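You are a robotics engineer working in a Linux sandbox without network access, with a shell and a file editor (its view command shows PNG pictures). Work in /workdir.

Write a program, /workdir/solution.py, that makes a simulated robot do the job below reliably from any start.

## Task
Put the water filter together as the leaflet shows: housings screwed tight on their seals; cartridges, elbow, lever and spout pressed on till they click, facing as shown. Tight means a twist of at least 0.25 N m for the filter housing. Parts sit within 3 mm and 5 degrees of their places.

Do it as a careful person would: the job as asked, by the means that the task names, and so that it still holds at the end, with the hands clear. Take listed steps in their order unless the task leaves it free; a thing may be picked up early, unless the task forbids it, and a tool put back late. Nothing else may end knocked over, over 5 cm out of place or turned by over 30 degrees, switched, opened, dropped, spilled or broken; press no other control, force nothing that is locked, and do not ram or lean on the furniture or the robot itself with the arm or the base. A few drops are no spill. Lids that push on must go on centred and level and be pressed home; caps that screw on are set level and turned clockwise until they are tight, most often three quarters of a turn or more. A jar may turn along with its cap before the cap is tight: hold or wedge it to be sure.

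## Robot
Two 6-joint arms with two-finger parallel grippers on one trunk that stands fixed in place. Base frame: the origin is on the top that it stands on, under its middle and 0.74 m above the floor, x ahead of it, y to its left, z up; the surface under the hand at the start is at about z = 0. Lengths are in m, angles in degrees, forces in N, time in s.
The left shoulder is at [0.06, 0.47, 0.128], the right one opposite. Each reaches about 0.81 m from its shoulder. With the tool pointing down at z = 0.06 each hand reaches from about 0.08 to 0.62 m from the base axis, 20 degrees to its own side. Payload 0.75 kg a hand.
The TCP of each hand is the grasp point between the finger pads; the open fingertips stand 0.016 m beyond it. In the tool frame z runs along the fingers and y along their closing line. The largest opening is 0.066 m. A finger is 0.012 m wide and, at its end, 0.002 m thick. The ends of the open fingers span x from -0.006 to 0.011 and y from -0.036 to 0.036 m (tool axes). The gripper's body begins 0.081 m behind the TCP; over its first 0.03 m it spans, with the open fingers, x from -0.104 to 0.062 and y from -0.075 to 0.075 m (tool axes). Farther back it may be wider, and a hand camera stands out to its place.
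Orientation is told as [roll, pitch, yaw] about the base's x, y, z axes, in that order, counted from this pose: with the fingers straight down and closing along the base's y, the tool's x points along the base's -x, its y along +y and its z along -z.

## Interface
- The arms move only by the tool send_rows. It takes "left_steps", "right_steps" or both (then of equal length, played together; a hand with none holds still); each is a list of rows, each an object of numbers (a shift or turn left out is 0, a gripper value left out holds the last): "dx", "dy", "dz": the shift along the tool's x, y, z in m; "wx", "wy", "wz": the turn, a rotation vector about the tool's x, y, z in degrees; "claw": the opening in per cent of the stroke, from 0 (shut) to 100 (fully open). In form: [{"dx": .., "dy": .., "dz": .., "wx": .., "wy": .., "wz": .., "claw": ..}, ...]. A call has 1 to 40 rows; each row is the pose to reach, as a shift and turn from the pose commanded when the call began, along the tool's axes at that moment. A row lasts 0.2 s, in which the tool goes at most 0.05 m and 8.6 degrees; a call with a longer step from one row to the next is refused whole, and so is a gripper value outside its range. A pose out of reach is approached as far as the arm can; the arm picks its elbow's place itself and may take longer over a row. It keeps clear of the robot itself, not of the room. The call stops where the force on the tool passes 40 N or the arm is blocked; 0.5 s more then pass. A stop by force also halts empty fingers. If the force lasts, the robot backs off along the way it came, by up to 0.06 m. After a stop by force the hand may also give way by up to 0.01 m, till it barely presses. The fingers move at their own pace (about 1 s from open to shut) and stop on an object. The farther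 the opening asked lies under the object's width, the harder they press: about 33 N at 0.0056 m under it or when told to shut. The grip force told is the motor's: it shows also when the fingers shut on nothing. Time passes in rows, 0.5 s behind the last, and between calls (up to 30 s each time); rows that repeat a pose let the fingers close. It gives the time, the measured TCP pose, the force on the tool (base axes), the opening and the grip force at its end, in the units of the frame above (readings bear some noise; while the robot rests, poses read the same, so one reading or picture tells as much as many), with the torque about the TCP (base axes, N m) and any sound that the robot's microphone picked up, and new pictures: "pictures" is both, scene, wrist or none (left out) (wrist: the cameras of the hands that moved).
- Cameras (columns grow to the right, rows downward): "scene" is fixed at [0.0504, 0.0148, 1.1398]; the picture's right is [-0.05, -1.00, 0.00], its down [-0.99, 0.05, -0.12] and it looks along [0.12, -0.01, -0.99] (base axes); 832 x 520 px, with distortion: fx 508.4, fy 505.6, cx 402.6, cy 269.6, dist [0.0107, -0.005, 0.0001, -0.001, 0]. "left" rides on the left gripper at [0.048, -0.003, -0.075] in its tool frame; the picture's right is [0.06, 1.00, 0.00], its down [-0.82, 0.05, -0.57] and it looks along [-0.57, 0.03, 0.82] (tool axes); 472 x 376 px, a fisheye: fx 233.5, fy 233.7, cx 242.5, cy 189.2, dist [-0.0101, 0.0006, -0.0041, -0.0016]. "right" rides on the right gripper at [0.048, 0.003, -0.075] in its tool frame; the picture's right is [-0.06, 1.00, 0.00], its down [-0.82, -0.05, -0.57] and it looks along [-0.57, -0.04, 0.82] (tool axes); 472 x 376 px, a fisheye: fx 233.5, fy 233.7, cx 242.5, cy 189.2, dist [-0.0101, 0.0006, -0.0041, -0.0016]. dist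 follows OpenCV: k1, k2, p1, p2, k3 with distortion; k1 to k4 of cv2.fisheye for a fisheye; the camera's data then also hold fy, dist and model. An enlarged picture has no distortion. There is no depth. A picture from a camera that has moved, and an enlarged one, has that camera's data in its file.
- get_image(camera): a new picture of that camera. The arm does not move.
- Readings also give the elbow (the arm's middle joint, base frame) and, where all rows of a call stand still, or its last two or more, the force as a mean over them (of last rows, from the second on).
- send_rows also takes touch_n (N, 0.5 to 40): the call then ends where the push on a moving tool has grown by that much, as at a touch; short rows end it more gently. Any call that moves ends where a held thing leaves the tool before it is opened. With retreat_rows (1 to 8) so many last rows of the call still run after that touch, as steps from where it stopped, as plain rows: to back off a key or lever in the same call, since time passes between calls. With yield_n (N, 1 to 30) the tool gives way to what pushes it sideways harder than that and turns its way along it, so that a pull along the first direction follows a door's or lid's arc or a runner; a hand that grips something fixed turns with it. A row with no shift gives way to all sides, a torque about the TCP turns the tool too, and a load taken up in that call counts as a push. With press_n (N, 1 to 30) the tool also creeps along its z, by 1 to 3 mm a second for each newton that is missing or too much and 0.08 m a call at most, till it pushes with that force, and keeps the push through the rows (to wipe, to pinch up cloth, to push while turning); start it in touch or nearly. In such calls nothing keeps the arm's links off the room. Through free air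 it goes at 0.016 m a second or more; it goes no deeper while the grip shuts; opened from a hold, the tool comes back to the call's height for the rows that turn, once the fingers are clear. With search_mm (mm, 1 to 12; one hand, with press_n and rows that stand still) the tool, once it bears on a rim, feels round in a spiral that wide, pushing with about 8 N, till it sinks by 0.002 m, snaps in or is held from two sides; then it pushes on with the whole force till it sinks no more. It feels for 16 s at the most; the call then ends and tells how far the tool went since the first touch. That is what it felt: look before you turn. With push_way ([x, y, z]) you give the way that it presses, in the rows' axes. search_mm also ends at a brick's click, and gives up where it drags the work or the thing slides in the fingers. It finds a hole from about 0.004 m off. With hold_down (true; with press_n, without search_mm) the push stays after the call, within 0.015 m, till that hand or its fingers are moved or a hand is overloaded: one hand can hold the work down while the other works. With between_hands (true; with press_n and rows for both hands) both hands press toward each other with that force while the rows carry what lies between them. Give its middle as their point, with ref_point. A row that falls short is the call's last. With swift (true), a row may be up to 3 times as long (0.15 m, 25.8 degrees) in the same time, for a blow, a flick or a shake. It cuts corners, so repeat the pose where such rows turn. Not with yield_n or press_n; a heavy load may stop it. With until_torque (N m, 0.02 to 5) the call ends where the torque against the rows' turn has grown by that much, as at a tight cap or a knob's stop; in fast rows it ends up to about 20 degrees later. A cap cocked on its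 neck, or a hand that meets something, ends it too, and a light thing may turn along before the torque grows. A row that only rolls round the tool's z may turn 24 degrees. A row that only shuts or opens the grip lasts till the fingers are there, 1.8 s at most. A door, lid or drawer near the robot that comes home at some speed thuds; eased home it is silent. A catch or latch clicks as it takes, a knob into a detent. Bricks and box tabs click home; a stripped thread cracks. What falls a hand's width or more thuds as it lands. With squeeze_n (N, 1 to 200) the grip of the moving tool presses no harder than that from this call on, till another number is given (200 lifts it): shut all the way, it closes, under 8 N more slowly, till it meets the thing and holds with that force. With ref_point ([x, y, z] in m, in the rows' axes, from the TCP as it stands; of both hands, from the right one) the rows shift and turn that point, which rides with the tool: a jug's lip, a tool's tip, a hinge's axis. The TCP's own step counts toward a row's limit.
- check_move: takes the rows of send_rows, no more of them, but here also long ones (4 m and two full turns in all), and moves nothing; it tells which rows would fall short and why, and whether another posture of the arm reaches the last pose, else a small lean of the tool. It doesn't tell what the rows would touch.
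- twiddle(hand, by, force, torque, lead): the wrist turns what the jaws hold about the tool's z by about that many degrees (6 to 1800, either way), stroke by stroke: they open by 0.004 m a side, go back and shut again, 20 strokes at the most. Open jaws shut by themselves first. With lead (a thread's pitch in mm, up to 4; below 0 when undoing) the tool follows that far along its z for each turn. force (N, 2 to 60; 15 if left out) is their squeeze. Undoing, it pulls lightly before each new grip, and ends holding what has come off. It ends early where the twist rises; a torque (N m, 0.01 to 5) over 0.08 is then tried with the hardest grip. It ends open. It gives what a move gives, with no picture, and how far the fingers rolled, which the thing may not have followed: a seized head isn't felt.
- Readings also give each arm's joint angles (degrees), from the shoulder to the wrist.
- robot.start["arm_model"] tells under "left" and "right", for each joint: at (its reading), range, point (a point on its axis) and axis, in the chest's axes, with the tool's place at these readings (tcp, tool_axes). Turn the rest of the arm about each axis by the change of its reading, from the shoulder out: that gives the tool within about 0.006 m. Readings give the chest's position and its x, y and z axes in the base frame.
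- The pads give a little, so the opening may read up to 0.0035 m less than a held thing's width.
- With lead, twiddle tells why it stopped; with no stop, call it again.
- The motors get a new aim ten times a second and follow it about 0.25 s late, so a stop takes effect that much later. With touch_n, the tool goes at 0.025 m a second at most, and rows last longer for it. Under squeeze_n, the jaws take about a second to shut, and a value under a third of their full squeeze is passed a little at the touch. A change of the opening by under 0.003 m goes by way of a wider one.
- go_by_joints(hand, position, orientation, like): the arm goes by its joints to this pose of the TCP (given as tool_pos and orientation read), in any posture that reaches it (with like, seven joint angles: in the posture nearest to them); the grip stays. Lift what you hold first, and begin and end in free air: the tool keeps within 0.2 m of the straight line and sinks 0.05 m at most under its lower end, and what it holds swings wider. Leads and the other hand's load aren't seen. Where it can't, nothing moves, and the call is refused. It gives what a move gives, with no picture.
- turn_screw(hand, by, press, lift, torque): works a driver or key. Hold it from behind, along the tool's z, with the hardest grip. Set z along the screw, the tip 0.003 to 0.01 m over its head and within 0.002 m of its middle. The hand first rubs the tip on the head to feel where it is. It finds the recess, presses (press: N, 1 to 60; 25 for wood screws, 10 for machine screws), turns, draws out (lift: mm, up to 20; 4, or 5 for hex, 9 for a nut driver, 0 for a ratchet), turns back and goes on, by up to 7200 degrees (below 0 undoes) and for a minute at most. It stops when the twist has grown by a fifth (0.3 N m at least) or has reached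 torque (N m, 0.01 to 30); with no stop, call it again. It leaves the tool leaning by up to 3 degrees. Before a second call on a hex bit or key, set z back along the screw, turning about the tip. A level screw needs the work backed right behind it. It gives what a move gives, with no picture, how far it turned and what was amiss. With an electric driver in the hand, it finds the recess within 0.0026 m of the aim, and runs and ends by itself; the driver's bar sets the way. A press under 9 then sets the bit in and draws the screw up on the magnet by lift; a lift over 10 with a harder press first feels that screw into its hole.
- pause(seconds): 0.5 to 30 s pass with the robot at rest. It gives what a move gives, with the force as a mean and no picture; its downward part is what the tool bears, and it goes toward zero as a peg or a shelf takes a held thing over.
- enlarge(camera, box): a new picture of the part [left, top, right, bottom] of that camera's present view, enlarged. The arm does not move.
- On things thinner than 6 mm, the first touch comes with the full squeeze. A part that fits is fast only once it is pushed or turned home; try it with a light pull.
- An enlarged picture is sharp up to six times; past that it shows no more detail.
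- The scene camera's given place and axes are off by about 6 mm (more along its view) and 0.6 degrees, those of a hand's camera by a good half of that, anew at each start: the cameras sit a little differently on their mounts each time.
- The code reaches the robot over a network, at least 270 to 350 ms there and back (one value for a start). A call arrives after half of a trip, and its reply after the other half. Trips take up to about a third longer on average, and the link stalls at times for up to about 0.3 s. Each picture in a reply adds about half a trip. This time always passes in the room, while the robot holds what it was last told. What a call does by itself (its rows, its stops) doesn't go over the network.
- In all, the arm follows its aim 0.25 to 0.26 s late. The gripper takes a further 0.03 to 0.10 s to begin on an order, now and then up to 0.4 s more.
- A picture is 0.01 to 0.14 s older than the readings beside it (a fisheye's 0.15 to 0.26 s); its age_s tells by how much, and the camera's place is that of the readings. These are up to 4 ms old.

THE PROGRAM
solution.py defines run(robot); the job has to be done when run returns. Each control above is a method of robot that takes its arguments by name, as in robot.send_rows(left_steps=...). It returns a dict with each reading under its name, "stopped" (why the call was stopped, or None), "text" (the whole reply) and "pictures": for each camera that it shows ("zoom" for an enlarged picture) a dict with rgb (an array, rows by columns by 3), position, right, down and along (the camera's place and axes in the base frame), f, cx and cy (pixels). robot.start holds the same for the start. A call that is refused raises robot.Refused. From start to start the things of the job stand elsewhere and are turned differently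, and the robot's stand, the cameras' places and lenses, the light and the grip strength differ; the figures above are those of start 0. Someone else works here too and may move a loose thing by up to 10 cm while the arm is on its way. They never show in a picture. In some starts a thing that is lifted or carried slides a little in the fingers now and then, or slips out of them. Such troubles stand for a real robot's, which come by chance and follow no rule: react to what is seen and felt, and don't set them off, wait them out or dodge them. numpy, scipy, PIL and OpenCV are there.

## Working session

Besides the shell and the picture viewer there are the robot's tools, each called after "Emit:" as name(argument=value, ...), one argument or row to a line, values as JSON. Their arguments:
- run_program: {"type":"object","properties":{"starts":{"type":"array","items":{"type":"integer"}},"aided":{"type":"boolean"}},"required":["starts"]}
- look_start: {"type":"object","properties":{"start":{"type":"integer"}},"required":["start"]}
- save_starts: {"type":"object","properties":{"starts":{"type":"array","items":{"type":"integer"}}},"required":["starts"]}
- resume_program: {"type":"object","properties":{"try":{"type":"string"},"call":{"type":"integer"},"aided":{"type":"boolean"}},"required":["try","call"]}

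Start 0 reads:
t: 0.0
left_tool_pos: [0.3168, 0.1583, 0.226]
left_orientation: [0.5, 0.4, -0.1]
left_wrist_force: [-0.3, 0.6, -0.1]
left_wrist_torque: [-0.02, -0.01, 0.01]
left_gripper_width: 0.0661
left_grasp_force: 0.1
left_joint angles: [50.5, 9.1, 0.0, 78.8, 0.0, 92.8, 50.3]
left_elbow: [0.1288, 0.3876, 0.4171]
right_tool_pos: [0.278, -0.0826, 0.2773]
right_orientation: [-0.6, 0.3, 0.1]
right_wrist_force: [0.0, 0.0, -0.7]
right_wrist_torque: [0.02, 0.01, -0.01]
right_gripper_width: 0.0661
right_grasp_force: 0.1
right_joint angles: [60.6, 20.4, 0.0, 52.3, 0.0, 108.0, 60.5]
right_elbow: [0.1377, -0.3279, 0.3894]
chest position: [0.0001, 0.0001, 0.1281]
chest axes: [[1.0, 0.0, 0.0], [0.0, 1.0, 0.0], [0.0, 0.0, 1.0]]
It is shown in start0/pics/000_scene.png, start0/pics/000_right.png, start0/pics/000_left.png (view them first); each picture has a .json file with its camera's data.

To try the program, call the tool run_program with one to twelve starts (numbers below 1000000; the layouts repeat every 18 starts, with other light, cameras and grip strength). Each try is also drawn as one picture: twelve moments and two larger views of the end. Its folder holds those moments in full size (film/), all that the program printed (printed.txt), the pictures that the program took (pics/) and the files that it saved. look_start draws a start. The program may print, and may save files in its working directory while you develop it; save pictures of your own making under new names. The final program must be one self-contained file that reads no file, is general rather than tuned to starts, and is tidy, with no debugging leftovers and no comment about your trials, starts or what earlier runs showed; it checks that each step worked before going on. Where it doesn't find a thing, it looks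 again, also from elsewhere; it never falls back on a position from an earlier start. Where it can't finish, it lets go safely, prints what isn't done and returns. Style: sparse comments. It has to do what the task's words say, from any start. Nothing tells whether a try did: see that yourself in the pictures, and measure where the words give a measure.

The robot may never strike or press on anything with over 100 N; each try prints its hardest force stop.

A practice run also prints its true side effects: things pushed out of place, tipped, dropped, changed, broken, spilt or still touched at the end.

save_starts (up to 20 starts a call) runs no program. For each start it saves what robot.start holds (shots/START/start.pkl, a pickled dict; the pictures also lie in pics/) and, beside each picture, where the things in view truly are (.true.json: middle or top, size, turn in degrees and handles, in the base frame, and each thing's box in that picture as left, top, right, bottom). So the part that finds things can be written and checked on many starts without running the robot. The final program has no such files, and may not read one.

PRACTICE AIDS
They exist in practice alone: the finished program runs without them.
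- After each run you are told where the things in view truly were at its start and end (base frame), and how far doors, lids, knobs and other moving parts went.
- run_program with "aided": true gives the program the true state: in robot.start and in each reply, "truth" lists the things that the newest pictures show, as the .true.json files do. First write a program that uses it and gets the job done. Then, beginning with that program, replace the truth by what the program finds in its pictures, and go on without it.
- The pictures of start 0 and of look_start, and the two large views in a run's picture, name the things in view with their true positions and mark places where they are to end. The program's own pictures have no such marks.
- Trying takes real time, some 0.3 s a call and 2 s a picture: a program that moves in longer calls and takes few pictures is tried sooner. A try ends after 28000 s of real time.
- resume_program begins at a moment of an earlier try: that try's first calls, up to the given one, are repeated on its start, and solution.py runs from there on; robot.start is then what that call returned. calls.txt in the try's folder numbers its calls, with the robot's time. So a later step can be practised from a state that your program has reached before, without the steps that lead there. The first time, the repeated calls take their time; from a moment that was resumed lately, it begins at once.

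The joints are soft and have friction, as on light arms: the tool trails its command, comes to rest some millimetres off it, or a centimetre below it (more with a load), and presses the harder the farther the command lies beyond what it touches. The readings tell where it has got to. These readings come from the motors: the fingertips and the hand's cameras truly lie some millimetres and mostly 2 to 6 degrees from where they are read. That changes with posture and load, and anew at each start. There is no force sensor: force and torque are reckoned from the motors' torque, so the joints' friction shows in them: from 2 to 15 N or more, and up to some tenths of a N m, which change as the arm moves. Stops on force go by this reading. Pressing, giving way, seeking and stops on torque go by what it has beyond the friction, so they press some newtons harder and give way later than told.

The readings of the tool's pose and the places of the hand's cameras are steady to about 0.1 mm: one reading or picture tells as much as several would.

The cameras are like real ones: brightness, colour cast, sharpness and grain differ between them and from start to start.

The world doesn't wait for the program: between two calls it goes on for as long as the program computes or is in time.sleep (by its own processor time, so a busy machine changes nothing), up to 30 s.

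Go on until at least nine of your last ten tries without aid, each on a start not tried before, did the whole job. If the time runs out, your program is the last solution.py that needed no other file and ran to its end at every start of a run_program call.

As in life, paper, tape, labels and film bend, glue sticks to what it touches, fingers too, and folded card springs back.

```bash
cd /workdir; ls -laR . | head -50; cat start0/pics/*.json; nproc; free -g; python3 -V; pip list 2>/dev/null | head -80
```

```text
.:
total 16
drwxr-xr-x  4 agent agent 4096 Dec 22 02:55 .
drwxr-xr-x 22 root  root  4096 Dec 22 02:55 ..
drwxr-xr-x  2 agent agent 4096 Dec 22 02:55 pics
drwxr-xr-x  3 agent agent 4096 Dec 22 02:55 start0

./pics:
total 8
drwxr-xr-x 2 agent agent 4096 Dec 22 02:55 .
drwxr-xr-x 4 agent agent 4096 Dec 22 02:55 ..

./start0:
total 12
drwxr-xr-x 3 agent agent 4096 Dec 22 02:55 .
drwxr-xr-x 4 agent agent 4096 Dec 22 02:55 ..
drwxr-xr-x 2 agent agent 4096 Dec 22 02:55 pics

./start0/pics:
total 1012
drwxr-xr-x 2 agent agent   4096 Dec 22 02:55 .
drwxr-xr-x 3 agent agent   4096 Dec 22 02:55 ..
-rw-r--r-- 1 agent agent    273 Jan  1  1970 000_left.json
-rw-r--r-- 1 agent agent 251897 Jan  1  1970 000_left.png
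-rw-r--r-- 1 agent agent    279 Jan  1  1970 000_right.json
-rw-r--r-- 1 agent agent 257511 Jan  1  1970 000_right.png
-rw-r--r-- 1 agent agent    276 Jan  1  1970 000_scene.json
-rw-r--r-- 1 agent agent 501382 Jan  1  1970 000_scene.png
{"position": [0.2689, 0.1555, 0.2998], "right": [-0.06, 0.9982, 0.0101], "down": [0.8216, 0.0436, 0.5685], "along": [0.567, 0.0424, -0.8227], "f": 233.5, "cx": 242.5, "cy": 189.2, "fy": 233.7, "dist": [-0.0101, 0.0006, -0.0041, -0.0016], "model": "fisheye", "age_s": 0.225}{"position": [0.2316, -0.0781, 0.3528], "right": [0.0566, 0.9983, -0.0113], "down": [0.8209, -0.0401, 0.5697], "along": [0.5683, -0.0415, -0.8218], "f": 233.5, "cx": 242.5, "cy": 189.2, "fy": 233.7, "dist": [-0.0101, 0.0006, -0.0041, -0.0016], "model": "fisheye", "age_s": 0.221}{"position": [0.0504, 0.0148, 1.1398], "right": [-0.0507, -0.9987, 0.0], "down": [-0.9913, 0.0503, -0.1218], "along": [0.1217, -0.0062, -0.9926], "f": 508.4, "cx": 402.6, "cy": 269.6, "fy": 505.6, "dist": [0.0107, -0.005, 0.0001, -0.001, 0], "model": "radial", "age_s": 0.068}2
               total        used        free      shared  buff/cache   available
Mem:               3           0           3           0           0           3
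Swap:              0           0           0
Python 3.13.15
```

View /workdir/start0/pics/000_scene.png

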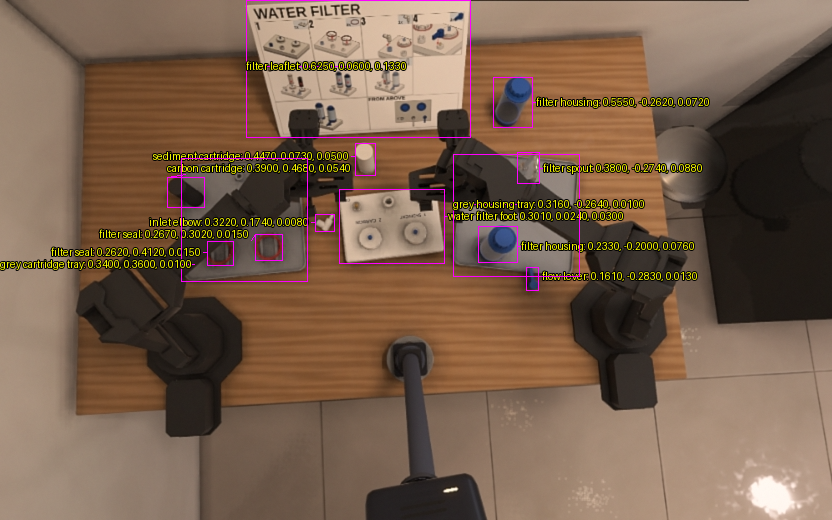

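View /workdir/start0/pics/000_right.png

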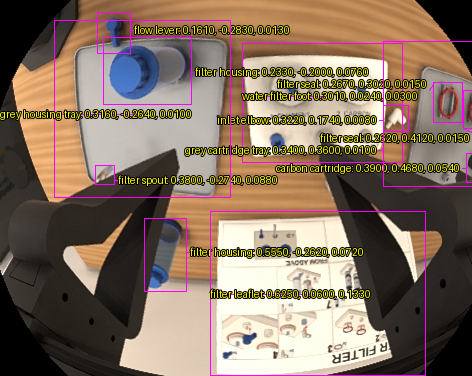

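View /workdir/start0/pics/000_left.png

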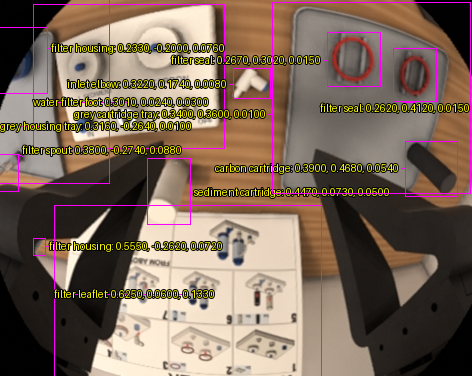

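Emit:
save_starts(
  starts=[0,1,2,3,4,5,6,7,8,9,10,11,12,13,14,15,16,17],
)

```text
shots/0: start.pkl, pics/000_scene.true.json, pics/000_right.true.json, pics/000_left.true.json
shots/1: start.pkl, pics/000_scene.true.json, pics/000_right.true.json, pics/000_left.true.json
shots/2: start.pkl, pics/000_scene.true.json, pics/000_right.true.json, pics/000_left.true.json
shots/3: start.pkl, pics/000_scene.true.json, pics/000_right.true.json, pics/000_left.true.json
shots/4: start.pkl, pics/000_scene.true.json, pics/000_right.true.json, pics/000_left.true.json
shots/5: start.pkl, pics/000_scene.true.json, pics/000_right.true.json, pics/000_left.true.json
shots/6: start.pkl, pics/000_scene.true.json, pics/000_right.true.json, pics/000_left.true.json
shots/7: start.pkl, pics/000_scene.true.json, pics/000_right.true.json, pics/000_left.true.json
shots/8: start.pkl, pics/000_scene.true.json, pics/000_right.true.json, pics/000_left.true.json
shots/9: start.pkl, pics/000_scene.true.json, pics/000_right.true.json, pics/000_left.true.json
shots/10: start.pkl, pics/000_scene.true.json, pics/000_right.true.json, pics/000_left.true.json
shots/11: start.pkl, pics/000_scene.true.json, pics/000_right.true.json, pics/000_left.true.json
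shots/12: start.pkl, pics/000_scene.true.json, pics/000_right.true.json, pics/000_left.true.json
shots/13: start.pkl, pics/000_scene.true.json, pics/000_right.true.json, pics/000_left.true.json
shots/14: start.pkl, pics/000_scene.true.json, pics/000_right.true.json, pics/000_left.true.json
shots/15: start.pkl, pics/000_scene.true.json, pics/000_right.true.json, pics/000_left.true.json
shots/16: start.pkl, pics/000_scene.true.json, pics/000_right.true.json, pics/000_left.true.json
shots/17: start.pkl, pics/000_scene.true.json, pics/000_right.true.json, pics/000_left.true.json
```

```bash
cd /workdir; ls -R shots | head -30; python3 -c "
import cv2, scipy, numpy, PIL; print(cv2.__version__, scipy.__version__, numpy.__version__, PIL.__version__)"; python3 -c "import torch" ; python3 -c "import sklearn"; python3 -c "import matplotlib"; which gcc g++ cc; python3 -c "import numba"
```

```text
shots:
0
1
10
11
12
13
14
15
16
17
2
3
4
5
6
7
8
9

shots/0:
pics
start.pkl

shots/0/pics:
000_left.json
000_left.png
000_left.true.json
000_right.json
000_right.png
4.12.0 1.16.1 2.3.5 12.3.0Traceback (most recent call last):
  File "<string>", line 1, in <module>
    import torch
ModuleNotFoundError: No module named 'torch'
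Traceback (most recent call last):
  File "<string>", line 1, in <module>
    import sklearn
ModuleNotFoundError: No module named 'sklearn'
Traceback (most recent call last):
  File "<string>", line 1, in <module>
    import matplotlib
ModuleNotFoundError: No module named 'matplotlib'
which: no gcc in (/usr/local/sbin:/usr/local/bin:/usr/sbin:/usr/bin:/sbin:/bin)
which: no g++ in (/usr/local/sbin:/usr/local/bin:/usr/sbin:/usr/bin:/sbin:/bin)
which: no cc in (/usr/local/sbin:/usr/local/bin:/usr/sbin:/usr/bin:/sbin:/bin)
Traceback (most recent call last):
  File "<string>", line 1, in <module>
    import numba
ModuleNotFoundError: No module named 'numba'
```

```bash
cd /workdir; cat shots/0/pics/000_scene.true.json; echo; python3 -c "
import pickle, numpy as np
d=pickle.load(open('shots/0/start.pkl','rb'))
def show(d,ind=0):
    for k,v in d.items():
        if isinstance(v,dict): print(' '*ind,k); show(v,ind+2)
        elif isinstance(v,np.ndarray) and v.size>20: print(' '*ind,k,v.shape,v.dtype)
        else: print(' '*ind,k,repr(v)[:1500])
show(d)
"
```

```text
{"time_s": 0.0, "things": [{"name": "water filter foot", "centre": [0.301, 0.024, 0.03], "size": [0.22, 0.15, 0.06], "yaw": 94.0, "tilt": 0, "foot_top_z": [0.0, 0.06], "box": [339, 189, 444, 263]}, {"name": "filter seal", "centre": [0.262, 0.412, 0.015], "size": [0.059, 0.059, 0.004], "yaw": 92.0, "tilt": 0, "foot_top_z": [0.013, 0.017], "box": [207, 241, 233, 265]}, {"name": "filter seal", "centre": [0.267, 0.302, 0.015], "size": [0.059, 0.059, 0.004], "yaw": 92.0, "tilt": 0, "foot_top_z": [0.013, 0.017], "box": [255, 234, 282, 260]}, {"name": "inlet elbow", "centre": [0.322, 0.174, 0.008], "size": [0.034, 0.016, 0.042], "yaw": -122.0, "tilt": 90, "foot_top_z": [-0.001, 0.016], "box": [315, 214, 334, 231]}, {"name":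 "flow lever", "centre": [0.161, -0.283, 0.013], "size": [0.022, 0.051, 0.023], "yaw": 96.0, "tilt": 4, "foot_top_z": [0.0, 0.027], "box": [526, 267, 538, 290]}, {"name": "sediment cartridge", "centre": [0.447, 0.073, 0.05], "size": [0.038, 0.038, 0.1], "yaw": -136.0, "tilt": 0, "foot_top_z": [0.0, 0.1], "box": [355, 143, 375, 175]}, {"name": "carbon cartridge", "centre": [0.39, 0.468, 0.054], "size": [0.038, 0.038, 0.1], "yaw": -57.0, "tilt": 0, "foot_top_z": [0.004, 0.104], "box": [167, 177, 204, 207]}, {"name": "filter housing", "centre": [0.233, -0.2, 0.076], "size": [0.058, 0.058, 0.144], "yaw": 58.0, "tilt": 0, "foot_top_z": [0.004, 0.148], "box": [478, 226, 517, 262]}, {"name": "filter housing", "centre": [0.555, -0.262, 0.072], "size": [0.058, 0.058, 0.144], "yaw": 119.0, "tilt": 0, "foot_top_z": [0.0, 0.144], "box": [493, 77, 532, 127]}, {"name": "filter spout", "centre": [0.38, -0.274, 0.088], "size": [0.021, 0.076, 0.165], "yaw": -99.0, "tilt": 2, "foot_top_z": [0.004, 0.171], "box": [517, 152, 539, 183]}, {"name": "grey cartridge tray", "centre": [0.34, 0.36, 0.01], "size": [0.27, 0.27, 0.02], "yaw": -88.0, "tilt": 0, "foot_top_z": [0.0, 0.02], "box": [181, 158, 307, 281]}, {"name": "grey housing tray", "centre": [0.316, -0.264, 0.01], "size": [0.27, 0.27, 0.02], "yaw": -99.0, "tilt": 0, "foot_top_z": [0.0, 0.02], "box": [453, 154, 579, 276]}, {"name": "filter leaflet", "centre": [0.625, 0.06, 0.133], "size": [0.42, 0.193, 0.265], "yaw": -90.0, "tilt": 0, "foot_top_z": [0.0, 0.265], "box": [246, 0, 470, 137]}]}
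 stopped None
 text 't: 0.0\nleft_tool_pos: [0.3168, 0.1583, 0.226]\nleft_orientation: [0.5, 0.4, -0.1]\nleft_wrist_force: [-0.3, 0.6, -0.1]\nleft_wrist_torque: [-0.02, -0.01, 0.01]\nleft_gripper_width: 0.0661\nleft_grasp_force: 0.1\nleft_joint angles: [50.5, 9.1, 0.0, 78.8, 0.0, 92.8, 50.3]\nleft_elbow: [0.1288, 0.3876, 0.4171]\nright_tool_pos: [0.278, -0.0826, 0.2773]\nright_orientation: [-0.6, 0.3, 0.1]\nright_wrist_force: [0.0, 0.0, -0.7]\nright_wrist_torque: [0.02, 0.01, -0.01]\nright_gripper_width: 0.0661\nright_grasp_force: 0.1\nright_joint angles: [60.6, 20.4, 0.0, 52.3, 0.0, 108.0, 60.5]\nright_elbow: [0.1377, -0.3279, 0.3894]\nchest position: [0.0001, 0.0001, 0.1281]\nchest axes: [[1.0, 0.0, 0.0], [0.0, 1.0, 0.0], [0.0, 0.0, 1.0]]'
 t 0.0
 left_tool_pos [0.3168, 0.1583, 0.226]
 left_orientation [0.5, 0.4, -0.1]
 left_wrist_force [-0.3, 0.6, -0.1]
 left_wrist_torque [-0.02, -0.01, 0.01]
 left_gripper_width 0.0661
 left_grasp_force 0.1
 left_joint angles [50.5, 9.1, 0.0, 78.8, 0.0, 92.8, 50.3]
 left_elbow [0.1288, 0.3876, 0.4171]
 right_tool_pos [0.278, -0.0826, 0.2773]
 right_orientation [-0.6, 0.3, 0.1]
 right_wrist_force [0.0, 0.0, -0.7]
 right_wrist_torque [0.02, 0.01, -0.01]
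 right_gripper_width 0.0661
 right_grasp_force 0.1
 right_joint angles [60.6, 20.4, 0.0, 52.3, 0.0, 108.0, 60.5]
 right_elbow [0.1377, -0.3279, 0.3894]
 chest position [0.0001, 0.0001, 0.1281]
 chest axes [[1.0, 0.0, 0.0], [0.0, 1.0, 0.0], [0.0, 0.0, 1.0]]
 pictures
   scene
     position array([0.0504, 0.0148, 1.1398])
     right array([-0.0507, -0.9987,  0.    ])
     down array([-0.9913,  0.0503, -0.1218])
     along array([ 0.1217, -0.0062, -0.9926])
     f 508.4
     cx 402.6
     cy 269.6
     fy 505.6
     dist array([ 0.0107, -0.005 ,  0.0001, -0.001 ,  0.    ])
     model 'radial'
     age_s 0.068
     rgb (520, 832, 3) uint8
   right
     position array([ 0.2316, -0.0781,  0.3528])
     right array([ 0.0566,  0.9983, -0.0113])
     down array([ 0.8209, -0.0401,  0.5697])
     along array([ 0.5683, -0.0415, -0.8218])
     f 233.5
     cx 242.5
     cy 189.2
     fy 233.7
     dist array([-0.0101,  0.0006, -0.0041, -0.0016])
     model 'fisheye'
     age_s 0.221
     rgb (376, 472, 3) uint8
   left
     position array([0.2689, 0.1555, 0.2998])
     right array([-0.06  ,  0.9982,  0.0101])
     down array([0.8216, 0.0436, 0.5685])
     along array([ 0.567 ,  0.0424, -0.8227])
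     f 233.5
     cx 242.5
     cy 189.2
     fy 233.7
     dist array([-0.0101,  0.0006, -0.0041, -0.0016])
     model 'fisheye'
     age_s 0.225
     rgb (376, 472, 3) uint8
 arm_model
   left
     at [50.5, 9.14, 0.0, 78.76, 0.01, 92.8, 50.34]
     range [[-175.0, 175.0], [-104.0, 70.0], [0.0, 0.0], [2.0, 178.0], [-175.0, 175.0], [-105.0, 126.0], [-175.0, 175.0]]
     point [[0.06, 0.47, -0.048], [0.06, 0.47, 0.0], [0.06, 0.47, 0.0], [0.1277, 0.3879, 0.2868], [0.2548, 0.2336, 0.2941], [0.3184, 0.1565, 0.2978], [0.3176, 0.1575, 0.193]]
     axis [[0.0, 0.0, -1.0], [0.7716, 0.6361, 0.0], [0.0, 0.0, 0.0], [0.7716, 0.6361, 0.0], [-0.6357, 0.7711, -0.0367], [0.7716, 0.6361, -0.0002], [0.0079, -0.0093, 0.9999]]
     slides [False, False, False, False, False, False, False]
     tcp [0.3169, 0.1584, 0.098]
     tool_axes [[-1.0, 0.0019, 0.0071], [0.002, 1.0, 0.0093], [-0.0071, 0.0093, -0.9999]]
   right
     at [60.64, 20.43, 0.0, 52.34, 0.01, 107.98, 60.53]
     range [[-175.0, 175.0], [-104.0, 70.0], [0.0, 0.0], [2.0, 178.0], [-175.0, 175.0], [-105.0, 126.0], [-175.0, 175.0]]
     point [[0.06, -0.47, -0.048], [0.06, -0.47, 0.0], [0.06, -0.47, 0.0], [0.1387, -0.3301, 0.2604], [0.2324, -0.1636, 0.3196], [0.2792, -0.0804, 0.3492], [0.2785, -0.0816, 0.2445]]
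     axis [[0.0, 0.0, 1.0], [-0.8716, 0.4903, 0.0], [0.0, 0.0, 0.0], [-0.8716, 0.4903, 0.0], [0.4683, 0.8324, 0.2962], [-0.8716, 0.4903, 0.0001], [-0.0065, -0.0113, -0.9999]]
     slides [False, False, False, False, False, False, False]
     tcp [0.278, -0.0826, 0.1495]
     tool_axes [[-1.0, -0.0011, 0.0057], [-0.0012, 0.9999, -0.0113], [-0.0057, -0.0113, -0.9999]]
```

```bash
cd /workdir; mkdir -p tmp; python3 -c "
import cv2, numpy as np
for k in range(3):
    ims=[cv2.imread(f'shots/{i}/pics/000_scene.png') for i in range(6*k,6*k+6)]
    m=np.vstack([np.hstack(ims[0:2]),np.hstack(ims[2:4]),np.hstack(ims[4:6])])
    cv2.imwrite(f'tmp/m{k}.png',m)
"
```

```text
(no output)
```

View /workdir/tmp/m0.png

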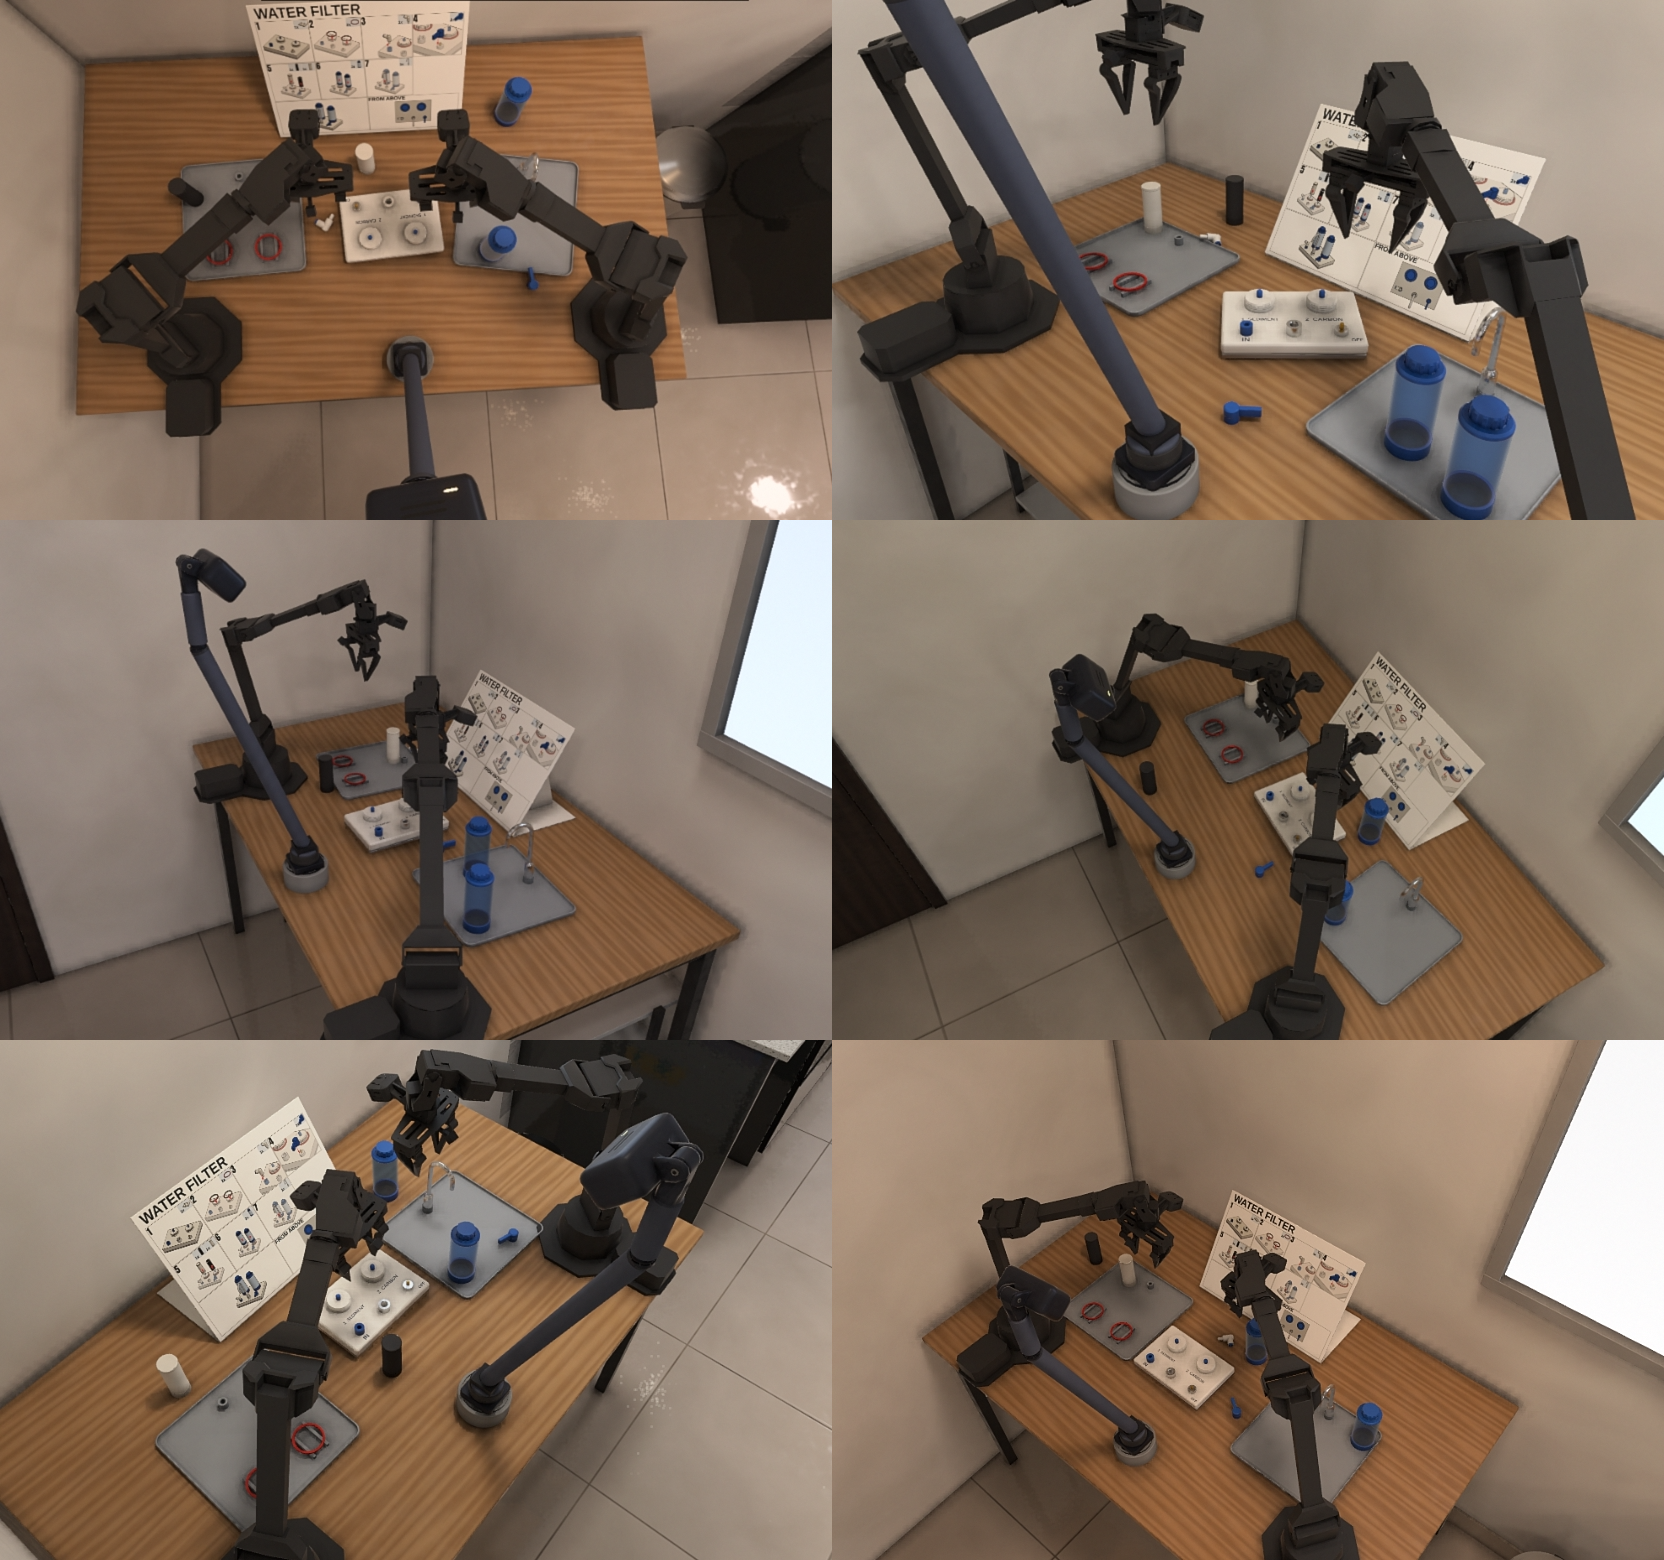

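```bash
cd /workdir; python3 -c "
import json,pickle,numpy as np
for i in range(18):
    th={}
    for c in ['scene','left','right']:
        for t in json.load(open(f'shots/{i}/pics/000_{c}.true.json'))['things']:
            th[(t['name'],tuple(t['centre']))]=t
    d=pickle.load(open(f'shots/{i}/start.pkl','rb'))
    s=d['pictures']['scene']
    print(i,'cam',s['position'],s['f'],s['rgb'].shape,s['model'],'L',d['pictures']['left']['f'],d['pictures']['left']['rgb'].shape,'sh',d['arm_model']['left']['point'][1],d['chest position'])
    print('   '+'; '.join(f\"{k[0].replace('filter ','').replace('grey ','').replace(' cartridge','')} {t['centre'][0]:.3f},{t['centre'][1]:.3f},{t['centre'][2]:.3f} y{t['yaw']:.0f}\"+(f\" t{t['tilt']}\" if t['tilt'] else '') for k,t in th.items()))
"
```

```text
0 cam [0.0504 0.0148 1.1398] 508.4 (520, 832, 3) radial L 233.5 (376, 472, 3) sh [0.06, 0.47, 0.0] [0.0001, 0.0001, 0.1281]
   water foot 0.301,0.024,0.030 y94; seal 0.262,0.412,0.015 y92; seal 0.267,0.302,0.015 y92; inlet elbow 0.322,0.174,0.008 y-122 t90; flow lever 0.161,-0.283,0.013 y96 t4; sediment 0.447,0.073,0.050 y-136; carbon 0.390,0.468,0.054 y-57; housing 0.233,-0.200,0.076 y58; housing 0.555,-0.262,0.072 y119; spout 0.380,-0.274,0.088 y-99 t2; cartridge tray 0.340,0.360,0.010 y-88; housing tray 0.316,-0.264,0.010 y-99; leaflet 0.625,0.060,0.133 y-90
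1 cam [-0.346  -0.4416  0.628 ] 665.8 (520, 832, 3) radial L 233.5 (376, 472, 3) sh [0.06, 0.47, 0.0] [0.0001, 0.0, 0.128]
   water foot 0.358,0.080,0.030 y-48; seal 0.270,0.480,0.015 y90; seal 0.270,0.370,0.015 y90; inlet elbow 0.485,0.381,0.011 y57 t105; flow lever 0.155,0.003,0.012 y38; sediment 0.447,0.507,0.054 y125; carbon 0.593,0.416,0.050 y-178; housing 0.226,-0.280,0.076 y136; housing 0.259,-0.185,0.076 y-86; spout 0.378,-0.217,0.088 y-94 t2; housing tray 0.313,-0.213,0.010 y-94; leaflet 0.618,0.064,0.133 y-91; cartridge tray 0.345,0.425,0.010 y-90
2 cam [-0.3897 -1.2486  1.0139] 720.8 (520, 832, 3) radial L 233.5 (376, 472, 3) sh [0.06, 0.47, 0.0] [-0.0001, -0.0001, 0.128]
   water foot 0.272,0.096,0.030 y2; seal 0.278,0.456,0.015 y86; seal 0.270,0.346,0.015 y86; inlet elbow 0.493,0.431,0.013 y21 t90; flow lever 0.336,-0.040,0.012 y84; sediment 0.418,0.410,0.054 y18; carbon 0.188,0.349,0.050 y-102; housing 0.349,-0.156,0.076 y121; housing 0.259,-0.304,0.076 y-152; spout 0.409,-0.230,0.088 y-93 t2; housing tray 0.345,-0.228,0.010 y-93; cartridge tray 0.349,0.396,0.010 y-94; leaflet 0.606,0.141,0.133 y-90
3 cam [-0.3082 -0.8672  1.5663] 720.8 (520, 832, 3) radial L 233.5 (376, 472, 3) sh [0.06, 0.47, 0.0] [-0.0001, 0.0, 0.128]
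   water foot 0.336,-0.035,0.030 y-92; seal 0.282,0.335,0.015 y90; seal 0.282,0.225,0.015 y90; inlet elbow 0.478,0.006,0.008 y-83 t90; flow lever 0.180,-0.128,0.012 y95; sediment 0.423,0.373,0.054 y-43; carbon 0.038,0.233,0.050 y116; housing 0.467,-0.165,0.072 y13; housing 0.265,-0.310,0.076 y12; spout 0.409,-0.385,0.088 y-81 t2; cartridge tray 0.357,0.280,0.010 y-90; leaflet 0.625,-0.040,0.133 y-90; housing tray 0.345,-0.395,0.010 y-81
4 cam [-0.276   0.5719  1.2118] 720.8 (520, 832, 3) radial L 233.5 (376, 472, 3) sh [0.06, 0.47, 0.0] [0.0, -0.0, 0.1281]
   water foot 0.315,-0.034,0.030 y-92; seal 0.202,0.372,0.015 y88; seal 0.198,0.262,0.015 y88; inlet elbow 0.302,0.192,0.013 y-176 t97; flow lever 0.190,-0.354,0.016 y163; sediment 0.461,0.338,0.050 y107; carbon 0.179,0.051,0.050 y107; housing 0.489,-0.298,0.072 y-104; housing 0.215,-0.220,0.076 y57; spout 0.351,-0.314,0.088 y-93 t2; leaflet 0.575,0.010,0.133 y-90; housing tray 0.286,-0.310,0.010 y-93; cartridge tray 0.275,0.314,0.010 y-92
5 cam [-0.4867 -0.711   1.5661] 720.8 (520, 832, 3) radial L 233.5 (376, 472, 3) sh [0.06, 0.47, 0.0] [-0.0, -0.0001, 0.1281]
   water foot 0.240,0.062,0.030 y-91; seal 0.220,0.380,0.015 y90; seal 0.220,0.270,0.015 y90; inlet elbow 0.377,0.036,0.008 y48 t90; flow lever 0.231,-0.117,0.012 y146; sediment 0.365,0.384,0.054 y-39; carbon 0.366,0.523,0.050 y116; housing 0.394,-0.055,0.072 y-130; housing 0.359,-0.409,0.076 y138; spout 0.333,-0.308,0.088 y-90 t2; leaflet 0.575,0.010,0.133 y-90; cartridge tray 0.295,0.325,0.010 y-90; housing tray 0.268,-0.308,0.010 y-90
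6 cam [-0.0787 -0.4756  0.9755] 694.2 (520, 832, 3) radial L 233.5 (376, 472, 3) sh [0.06, 0.47, 0.0] [-0.0, -0.0001, 0.1279]
   water foot 0.419,-0.070,0.030 y-86; seal 0.254,0.368,0.015 y90; seal 0.254,0.258,0.015 y90; inlet elbow 0.381,0.318,0.012 y-155 t90; flow lever 0.521,-0.417,0.012 y-160; sediment 0.119,0.112,0.050 y-67; carbon 0.296,-0.002,0.050 y99; housing 0.214,-0.145,0.072 y-106; housing 0.385,-0.288,0.076 y-169; spout 0.391,-0.355,0.088 y-92 t2; housing tray 0.326,-0.353,0.010 y-92; leaflet 0.624,-0.061,0.133 y-90; cartridge tray 0.329,0.312,0.010 y-90
7 cam [-0.6488 -1.1593  0.9413] 720.8 (520, 832, 3) radial L 233.5 (376, 472, 3) sh [0.06, 0.47, 0.0] [-0.0001, 0.0, 0.128]
   water foot 0.225,-0.078,0.030 y114; seal 0.229,0.286,0.015 y96; seal 0.241,0.176,0.015 y96; inlet elbow 0.375,0.020,0.008 y-81 t90; flow lever 0.415,-0.074,0.012 y129; sediment 0.093,0.273,0.050 y-16; carbon 0.378,0.212,0.054 y-98; housing 0.304,-0.303,0.076 y-133; housing 0.405,-0.225,0.072 y-118; spout 0.360,-0.405,0.088 y-90 t2; cartridge tray 0.310,0.239,0.010 y-84; leaflet 0.576,-0.100,0.133 y-90; housing tray 0.295,-0.405,0.010 y-90
8 cam [-0.1279 -0.9137  0.9642] 720.8 (520, 832, 3) radial L 233.5 (376, 472, 3) sh [0.06, 0.47, 0.0] [-0.0001, 0.0, 0.1281]
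   water foot 0.304,0.089,0.030 y38; seal 0.271,0.445,0.015 y92; seal 0.274,0.335,0.015 y92; inlet elbow 0.438,0.430,0.012 y167 t90; flow lever 0.204,-0.356,0.016 y-96; sediment 0.383,0.411,0.054 y-119; carbon 0.359,0.341,0.054 y-108; housing 0.419,-0.087,0.072 y-176; housing 0.314,-0.367,0.076 y13; spout 0.384,-0.273,0.088 y-83 t2; housing tray 0.320,-0.281,0.010 y-83; leaflet 0.610,0.027,0.133 y-93; cartridge tray 0.347,0.392,0.010 y-88
9 cam [-0.3493 -0.4943  0.6673] 661.0 (520, 832, 3) radial L 233.5 (376, 472, 3) sh [0.06, 0.47, 0.0] [0.0, -0.0001, 0.1279]
   water foot 0.244,0.020,0.030 y110; seal 0.194,0.366,0.015 y96; seal 0.206,0.257,0.015 y96; inlet elbow 0.279,0.199,0.016 y60 t90; flow lever 0.332,-0.212,0.016 y-25; sediment 0.370,0.426,0.054 y176; carbon 0.274,0.378,0.054 y-177; housing 0.520,-0.268,0.072 y177; housing 0.301,-0.406,0.076 y45; spout 0.333,-0.309,0.088 y-91 t2; leaflet 0.558,0.011,0.133 y-94; cartridge tray 0.275,0.319,0.010 y-84; housing tray 0.268,-0.308,0.010 y-91
10 cam [-0.0042 -0.6091  0.8766] 615.3 (520, 832, 3) radial L 233.5 (376, 472, 3) sh [0.06, 0.47, 0.0] [0.0001, 0.0001, 0.1281]
   water foot 0.371,0.102,0.030 y7; seal 0.248,0.414,0.015 y94; seal 0.255,0.304,0.015 y94; inlet elbow 0.547,0.362,0.008 y23 t90; flow lever 0.195,0.162,0.012 y-64; sediment 0.428,0.453,0.054 y-46; carbon 0.407,0.573,0.050 y97; housing 0.400,-0.043,0.072 y-117; housing 0.337,-0.219,0.076 y173; spout 0.389,-0.296,0.088 y-85 t2; housing tray 0.324,-0.302,0.010 y-85; cartridge tray 0.326,0.364,0.010 y-86
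11 cam [-0.4804 -0.7643  0.8711] 720.8 (520, 832, 3) radial L 233.5 (376, 472, 3) sh [0.06, 0.47, 0.0] [-0.0001, -0.0001, 0.1279]
   water foot 0.387,0.112,0.030 y175; seal 0.265,0.428,0.015 y90; seal 0.265,0.318,0.015 y90; inlet elbow 0.347,0.311,0.012 y-33 t90; flow lever 0.117,-0.065,0.012 y-94; sediment 0.628,0.366,0.050 y39; carbon 0.191,0.045,0.050 y-92; housing 0.221,-0.204,0.076 y178; housing 0.245,-0.330,0.076 y-129; spout 0.373,-0.291,0.088 y-100 t2; cartridge tray 0.340,0.372,0.010 y-90; housing tray 0.310,-0.280,0.010 y-100; leaflet 0.625,0.060,0.133 y-90
12 cam [ 0.0623 -0.8151  0.5211] 720.8 (520, 832, 3) radial L 233.5 (376, 472, 3) sh [0.06, 0.47, 0.0] [-0.0002, -0.0001, 0.128]
   water foot 0.283,-0.063,0.030 y-96; seal 0.243,0.302,0.015 y93; seal 0.249,0.192,0.015 y93; inlet elbow 0.630,0.236,0.008 y-80 t90; flow lever 0.311,-0.326,0.016 y108; sediment 0.394,0.323,0.054 y-136; carbon 0.539,0.161,0.050 y94; housing 0.467,-0.080,0.072 y13; housing 0.435,-0.213,0.072 y-168; spout 0.410,-0.405,0.088 y-90 t2; cartridge tray 0.321,0.251,0.010 y-87; leaflet 0.617,-0.143,0.133 y-91; housing tray 0.345,-0.405,0.010 y-90
13 cam [-0.3055 -0.5253  0.7518] 706.9 (520, 832, 3) radial L 233.5 (376, 472, 3) sh [0.06, 0.47, 0.0] [-0.0002, -0.0001, 0.128]
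   water foot 0.335,0.051,0.030 y-95; seal 0.270,0.430,0.015 y90; seal 0.270,0.320,0.015 y90; inlet elbow 0.482,0.138,0.008 y-154 t90; flow lever 0.206,0.039,0.012 y61; sediment 0.590,0.338,0.050 y112; carbon 0.319,0.570,0.050 y-108; housing 0.329,-0.352,0.076 y-153; housing 0.156,-0.113,0.072 y64; spout 0.421,-0.255,0.088 y-93 t2; cartridge tray 0.345,0.375,0.010 y-90; housing tray 0.357,-0.252,0.010 y-93
14 cam [-0.4494 -0.7566  1.4633] 720.8 (520, 832, 3) radial L 233.5 (376, 472, 3) sh [0.06, 0.47, 0.0] [-0.0, -0.0001, 0.1279]
   water foot 0.228,0.029,0.030 y-75; seal 0.289,0.412,0.015 y94; seal 0.297,0.303,0.015 y94; inlet elbow 0.469,0.103,0.008 y166 t90; flow lever 0.188,-0.304,0.012 y-2; sediment 0.418,0.376,0.054 y26; carbon 0.425,0.026,0.050 y14; housing 0.151,-0.186,0.072 y-15; housing 0.425,-0.104,0.072 y-83; spout 0.421,-0.318,0.088 y-88 t2; housing tray 0.357,-0.320,0.010 y-88; leaflet 0.625,0.010,0.133 y-90; cartridge tray 0.368,0.363,0.010 y-86
15 cam [-0.0541  0.5251  1.3545] 710.3 (520, 832, 3) radial L 233.5 (376, 472, 3) sh [0.06, 0.47, 0.0] [0.0002, -0.0, 0.1278]
   water foot 0.284,0.088,0.030 y180; seal 0.255,0.524,0.015 y90; seal 0.256,0.414,0.015 y90; inlet elbow 0.476,0.165,0.008 y34 t90; flow lever 0.469,-0.016,0.012 y-161; sediment 0.359,0.508,0.054 y-89; carbon 0.428,0.251,0.050 y180; housing 0.166,-0.155,0.072 y20; housing 0.541,-0.218,0.072 y96; spout 0.382,-0.262,0.088 y-100 t2; housing tray 0.318,-0.251,0.010 y-100; leaflet 0.625,0.110,0.133 y-90; cartridge tray 0.331,0.470,0.010 y-90
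16 cam [-0.1444  0.3241  1.3421] 720.8 (520, 832, 3) radial L 233.5 (376, 472, 3) sh [0.06, 0.47, 0.0] [-0.0002, -0.0, 0.128]
   water foot 0.202,0.022,0.030 y38; seal 0.193,0.395,0.015 y94; seal 0.199,0.286,0.015 y94; inlet elbow 0.495,0.314,0.008 y32 t90; flow lever 0.230,-0.210,0.016 y-165; sediment 0.425,0.108,0.050 y-179; carbon 0.381,-0.030,0.050 y38; housing 0.082,-0.230,0.072 y51; housing 0.249,-0.378,0.076 y-18; spout 0.360,-0.305,0.088 y-90 t2; leaflet 0.575,0.010,0.133 y-90; housing tray 0.295,-0.305,0.010 y-90; cartridge tray 0.271,0.345,0.010 y-86
17 cam [-0.084   0.0039  0.6536] 370.4 (520, 832, 3) radial L 233.5 (376, 472, 3) sh [0.06, 0.47, 0.0] [0.0001, -0.0002, 0.1278]
   water foot 0.199,-0.020,0.030 y-64; seal 0.220,0.330,0.015 y90; seal 0.220,0.220,0.015 y90; inlet elbow 0.148,0.291,0.012 y-75 t106; flow lever 0.403,-0.147,0.012 y-180; sediment 0.344,0.448,0.050 y-140; carbon 0.418,-0.076,0.050 y-8; housing 0.405,0.027,0.072 y157; housing 0.231,-0.267,0.076 y-153; spout 0.350,-0.393,0.088 y-105 t2; leaflet 0.565,-0.031,0.133 y-90; housing tray 0.288,-0.376,0.010 y-105; cartridge tray 0.295,0.275,0.010 y-90
```

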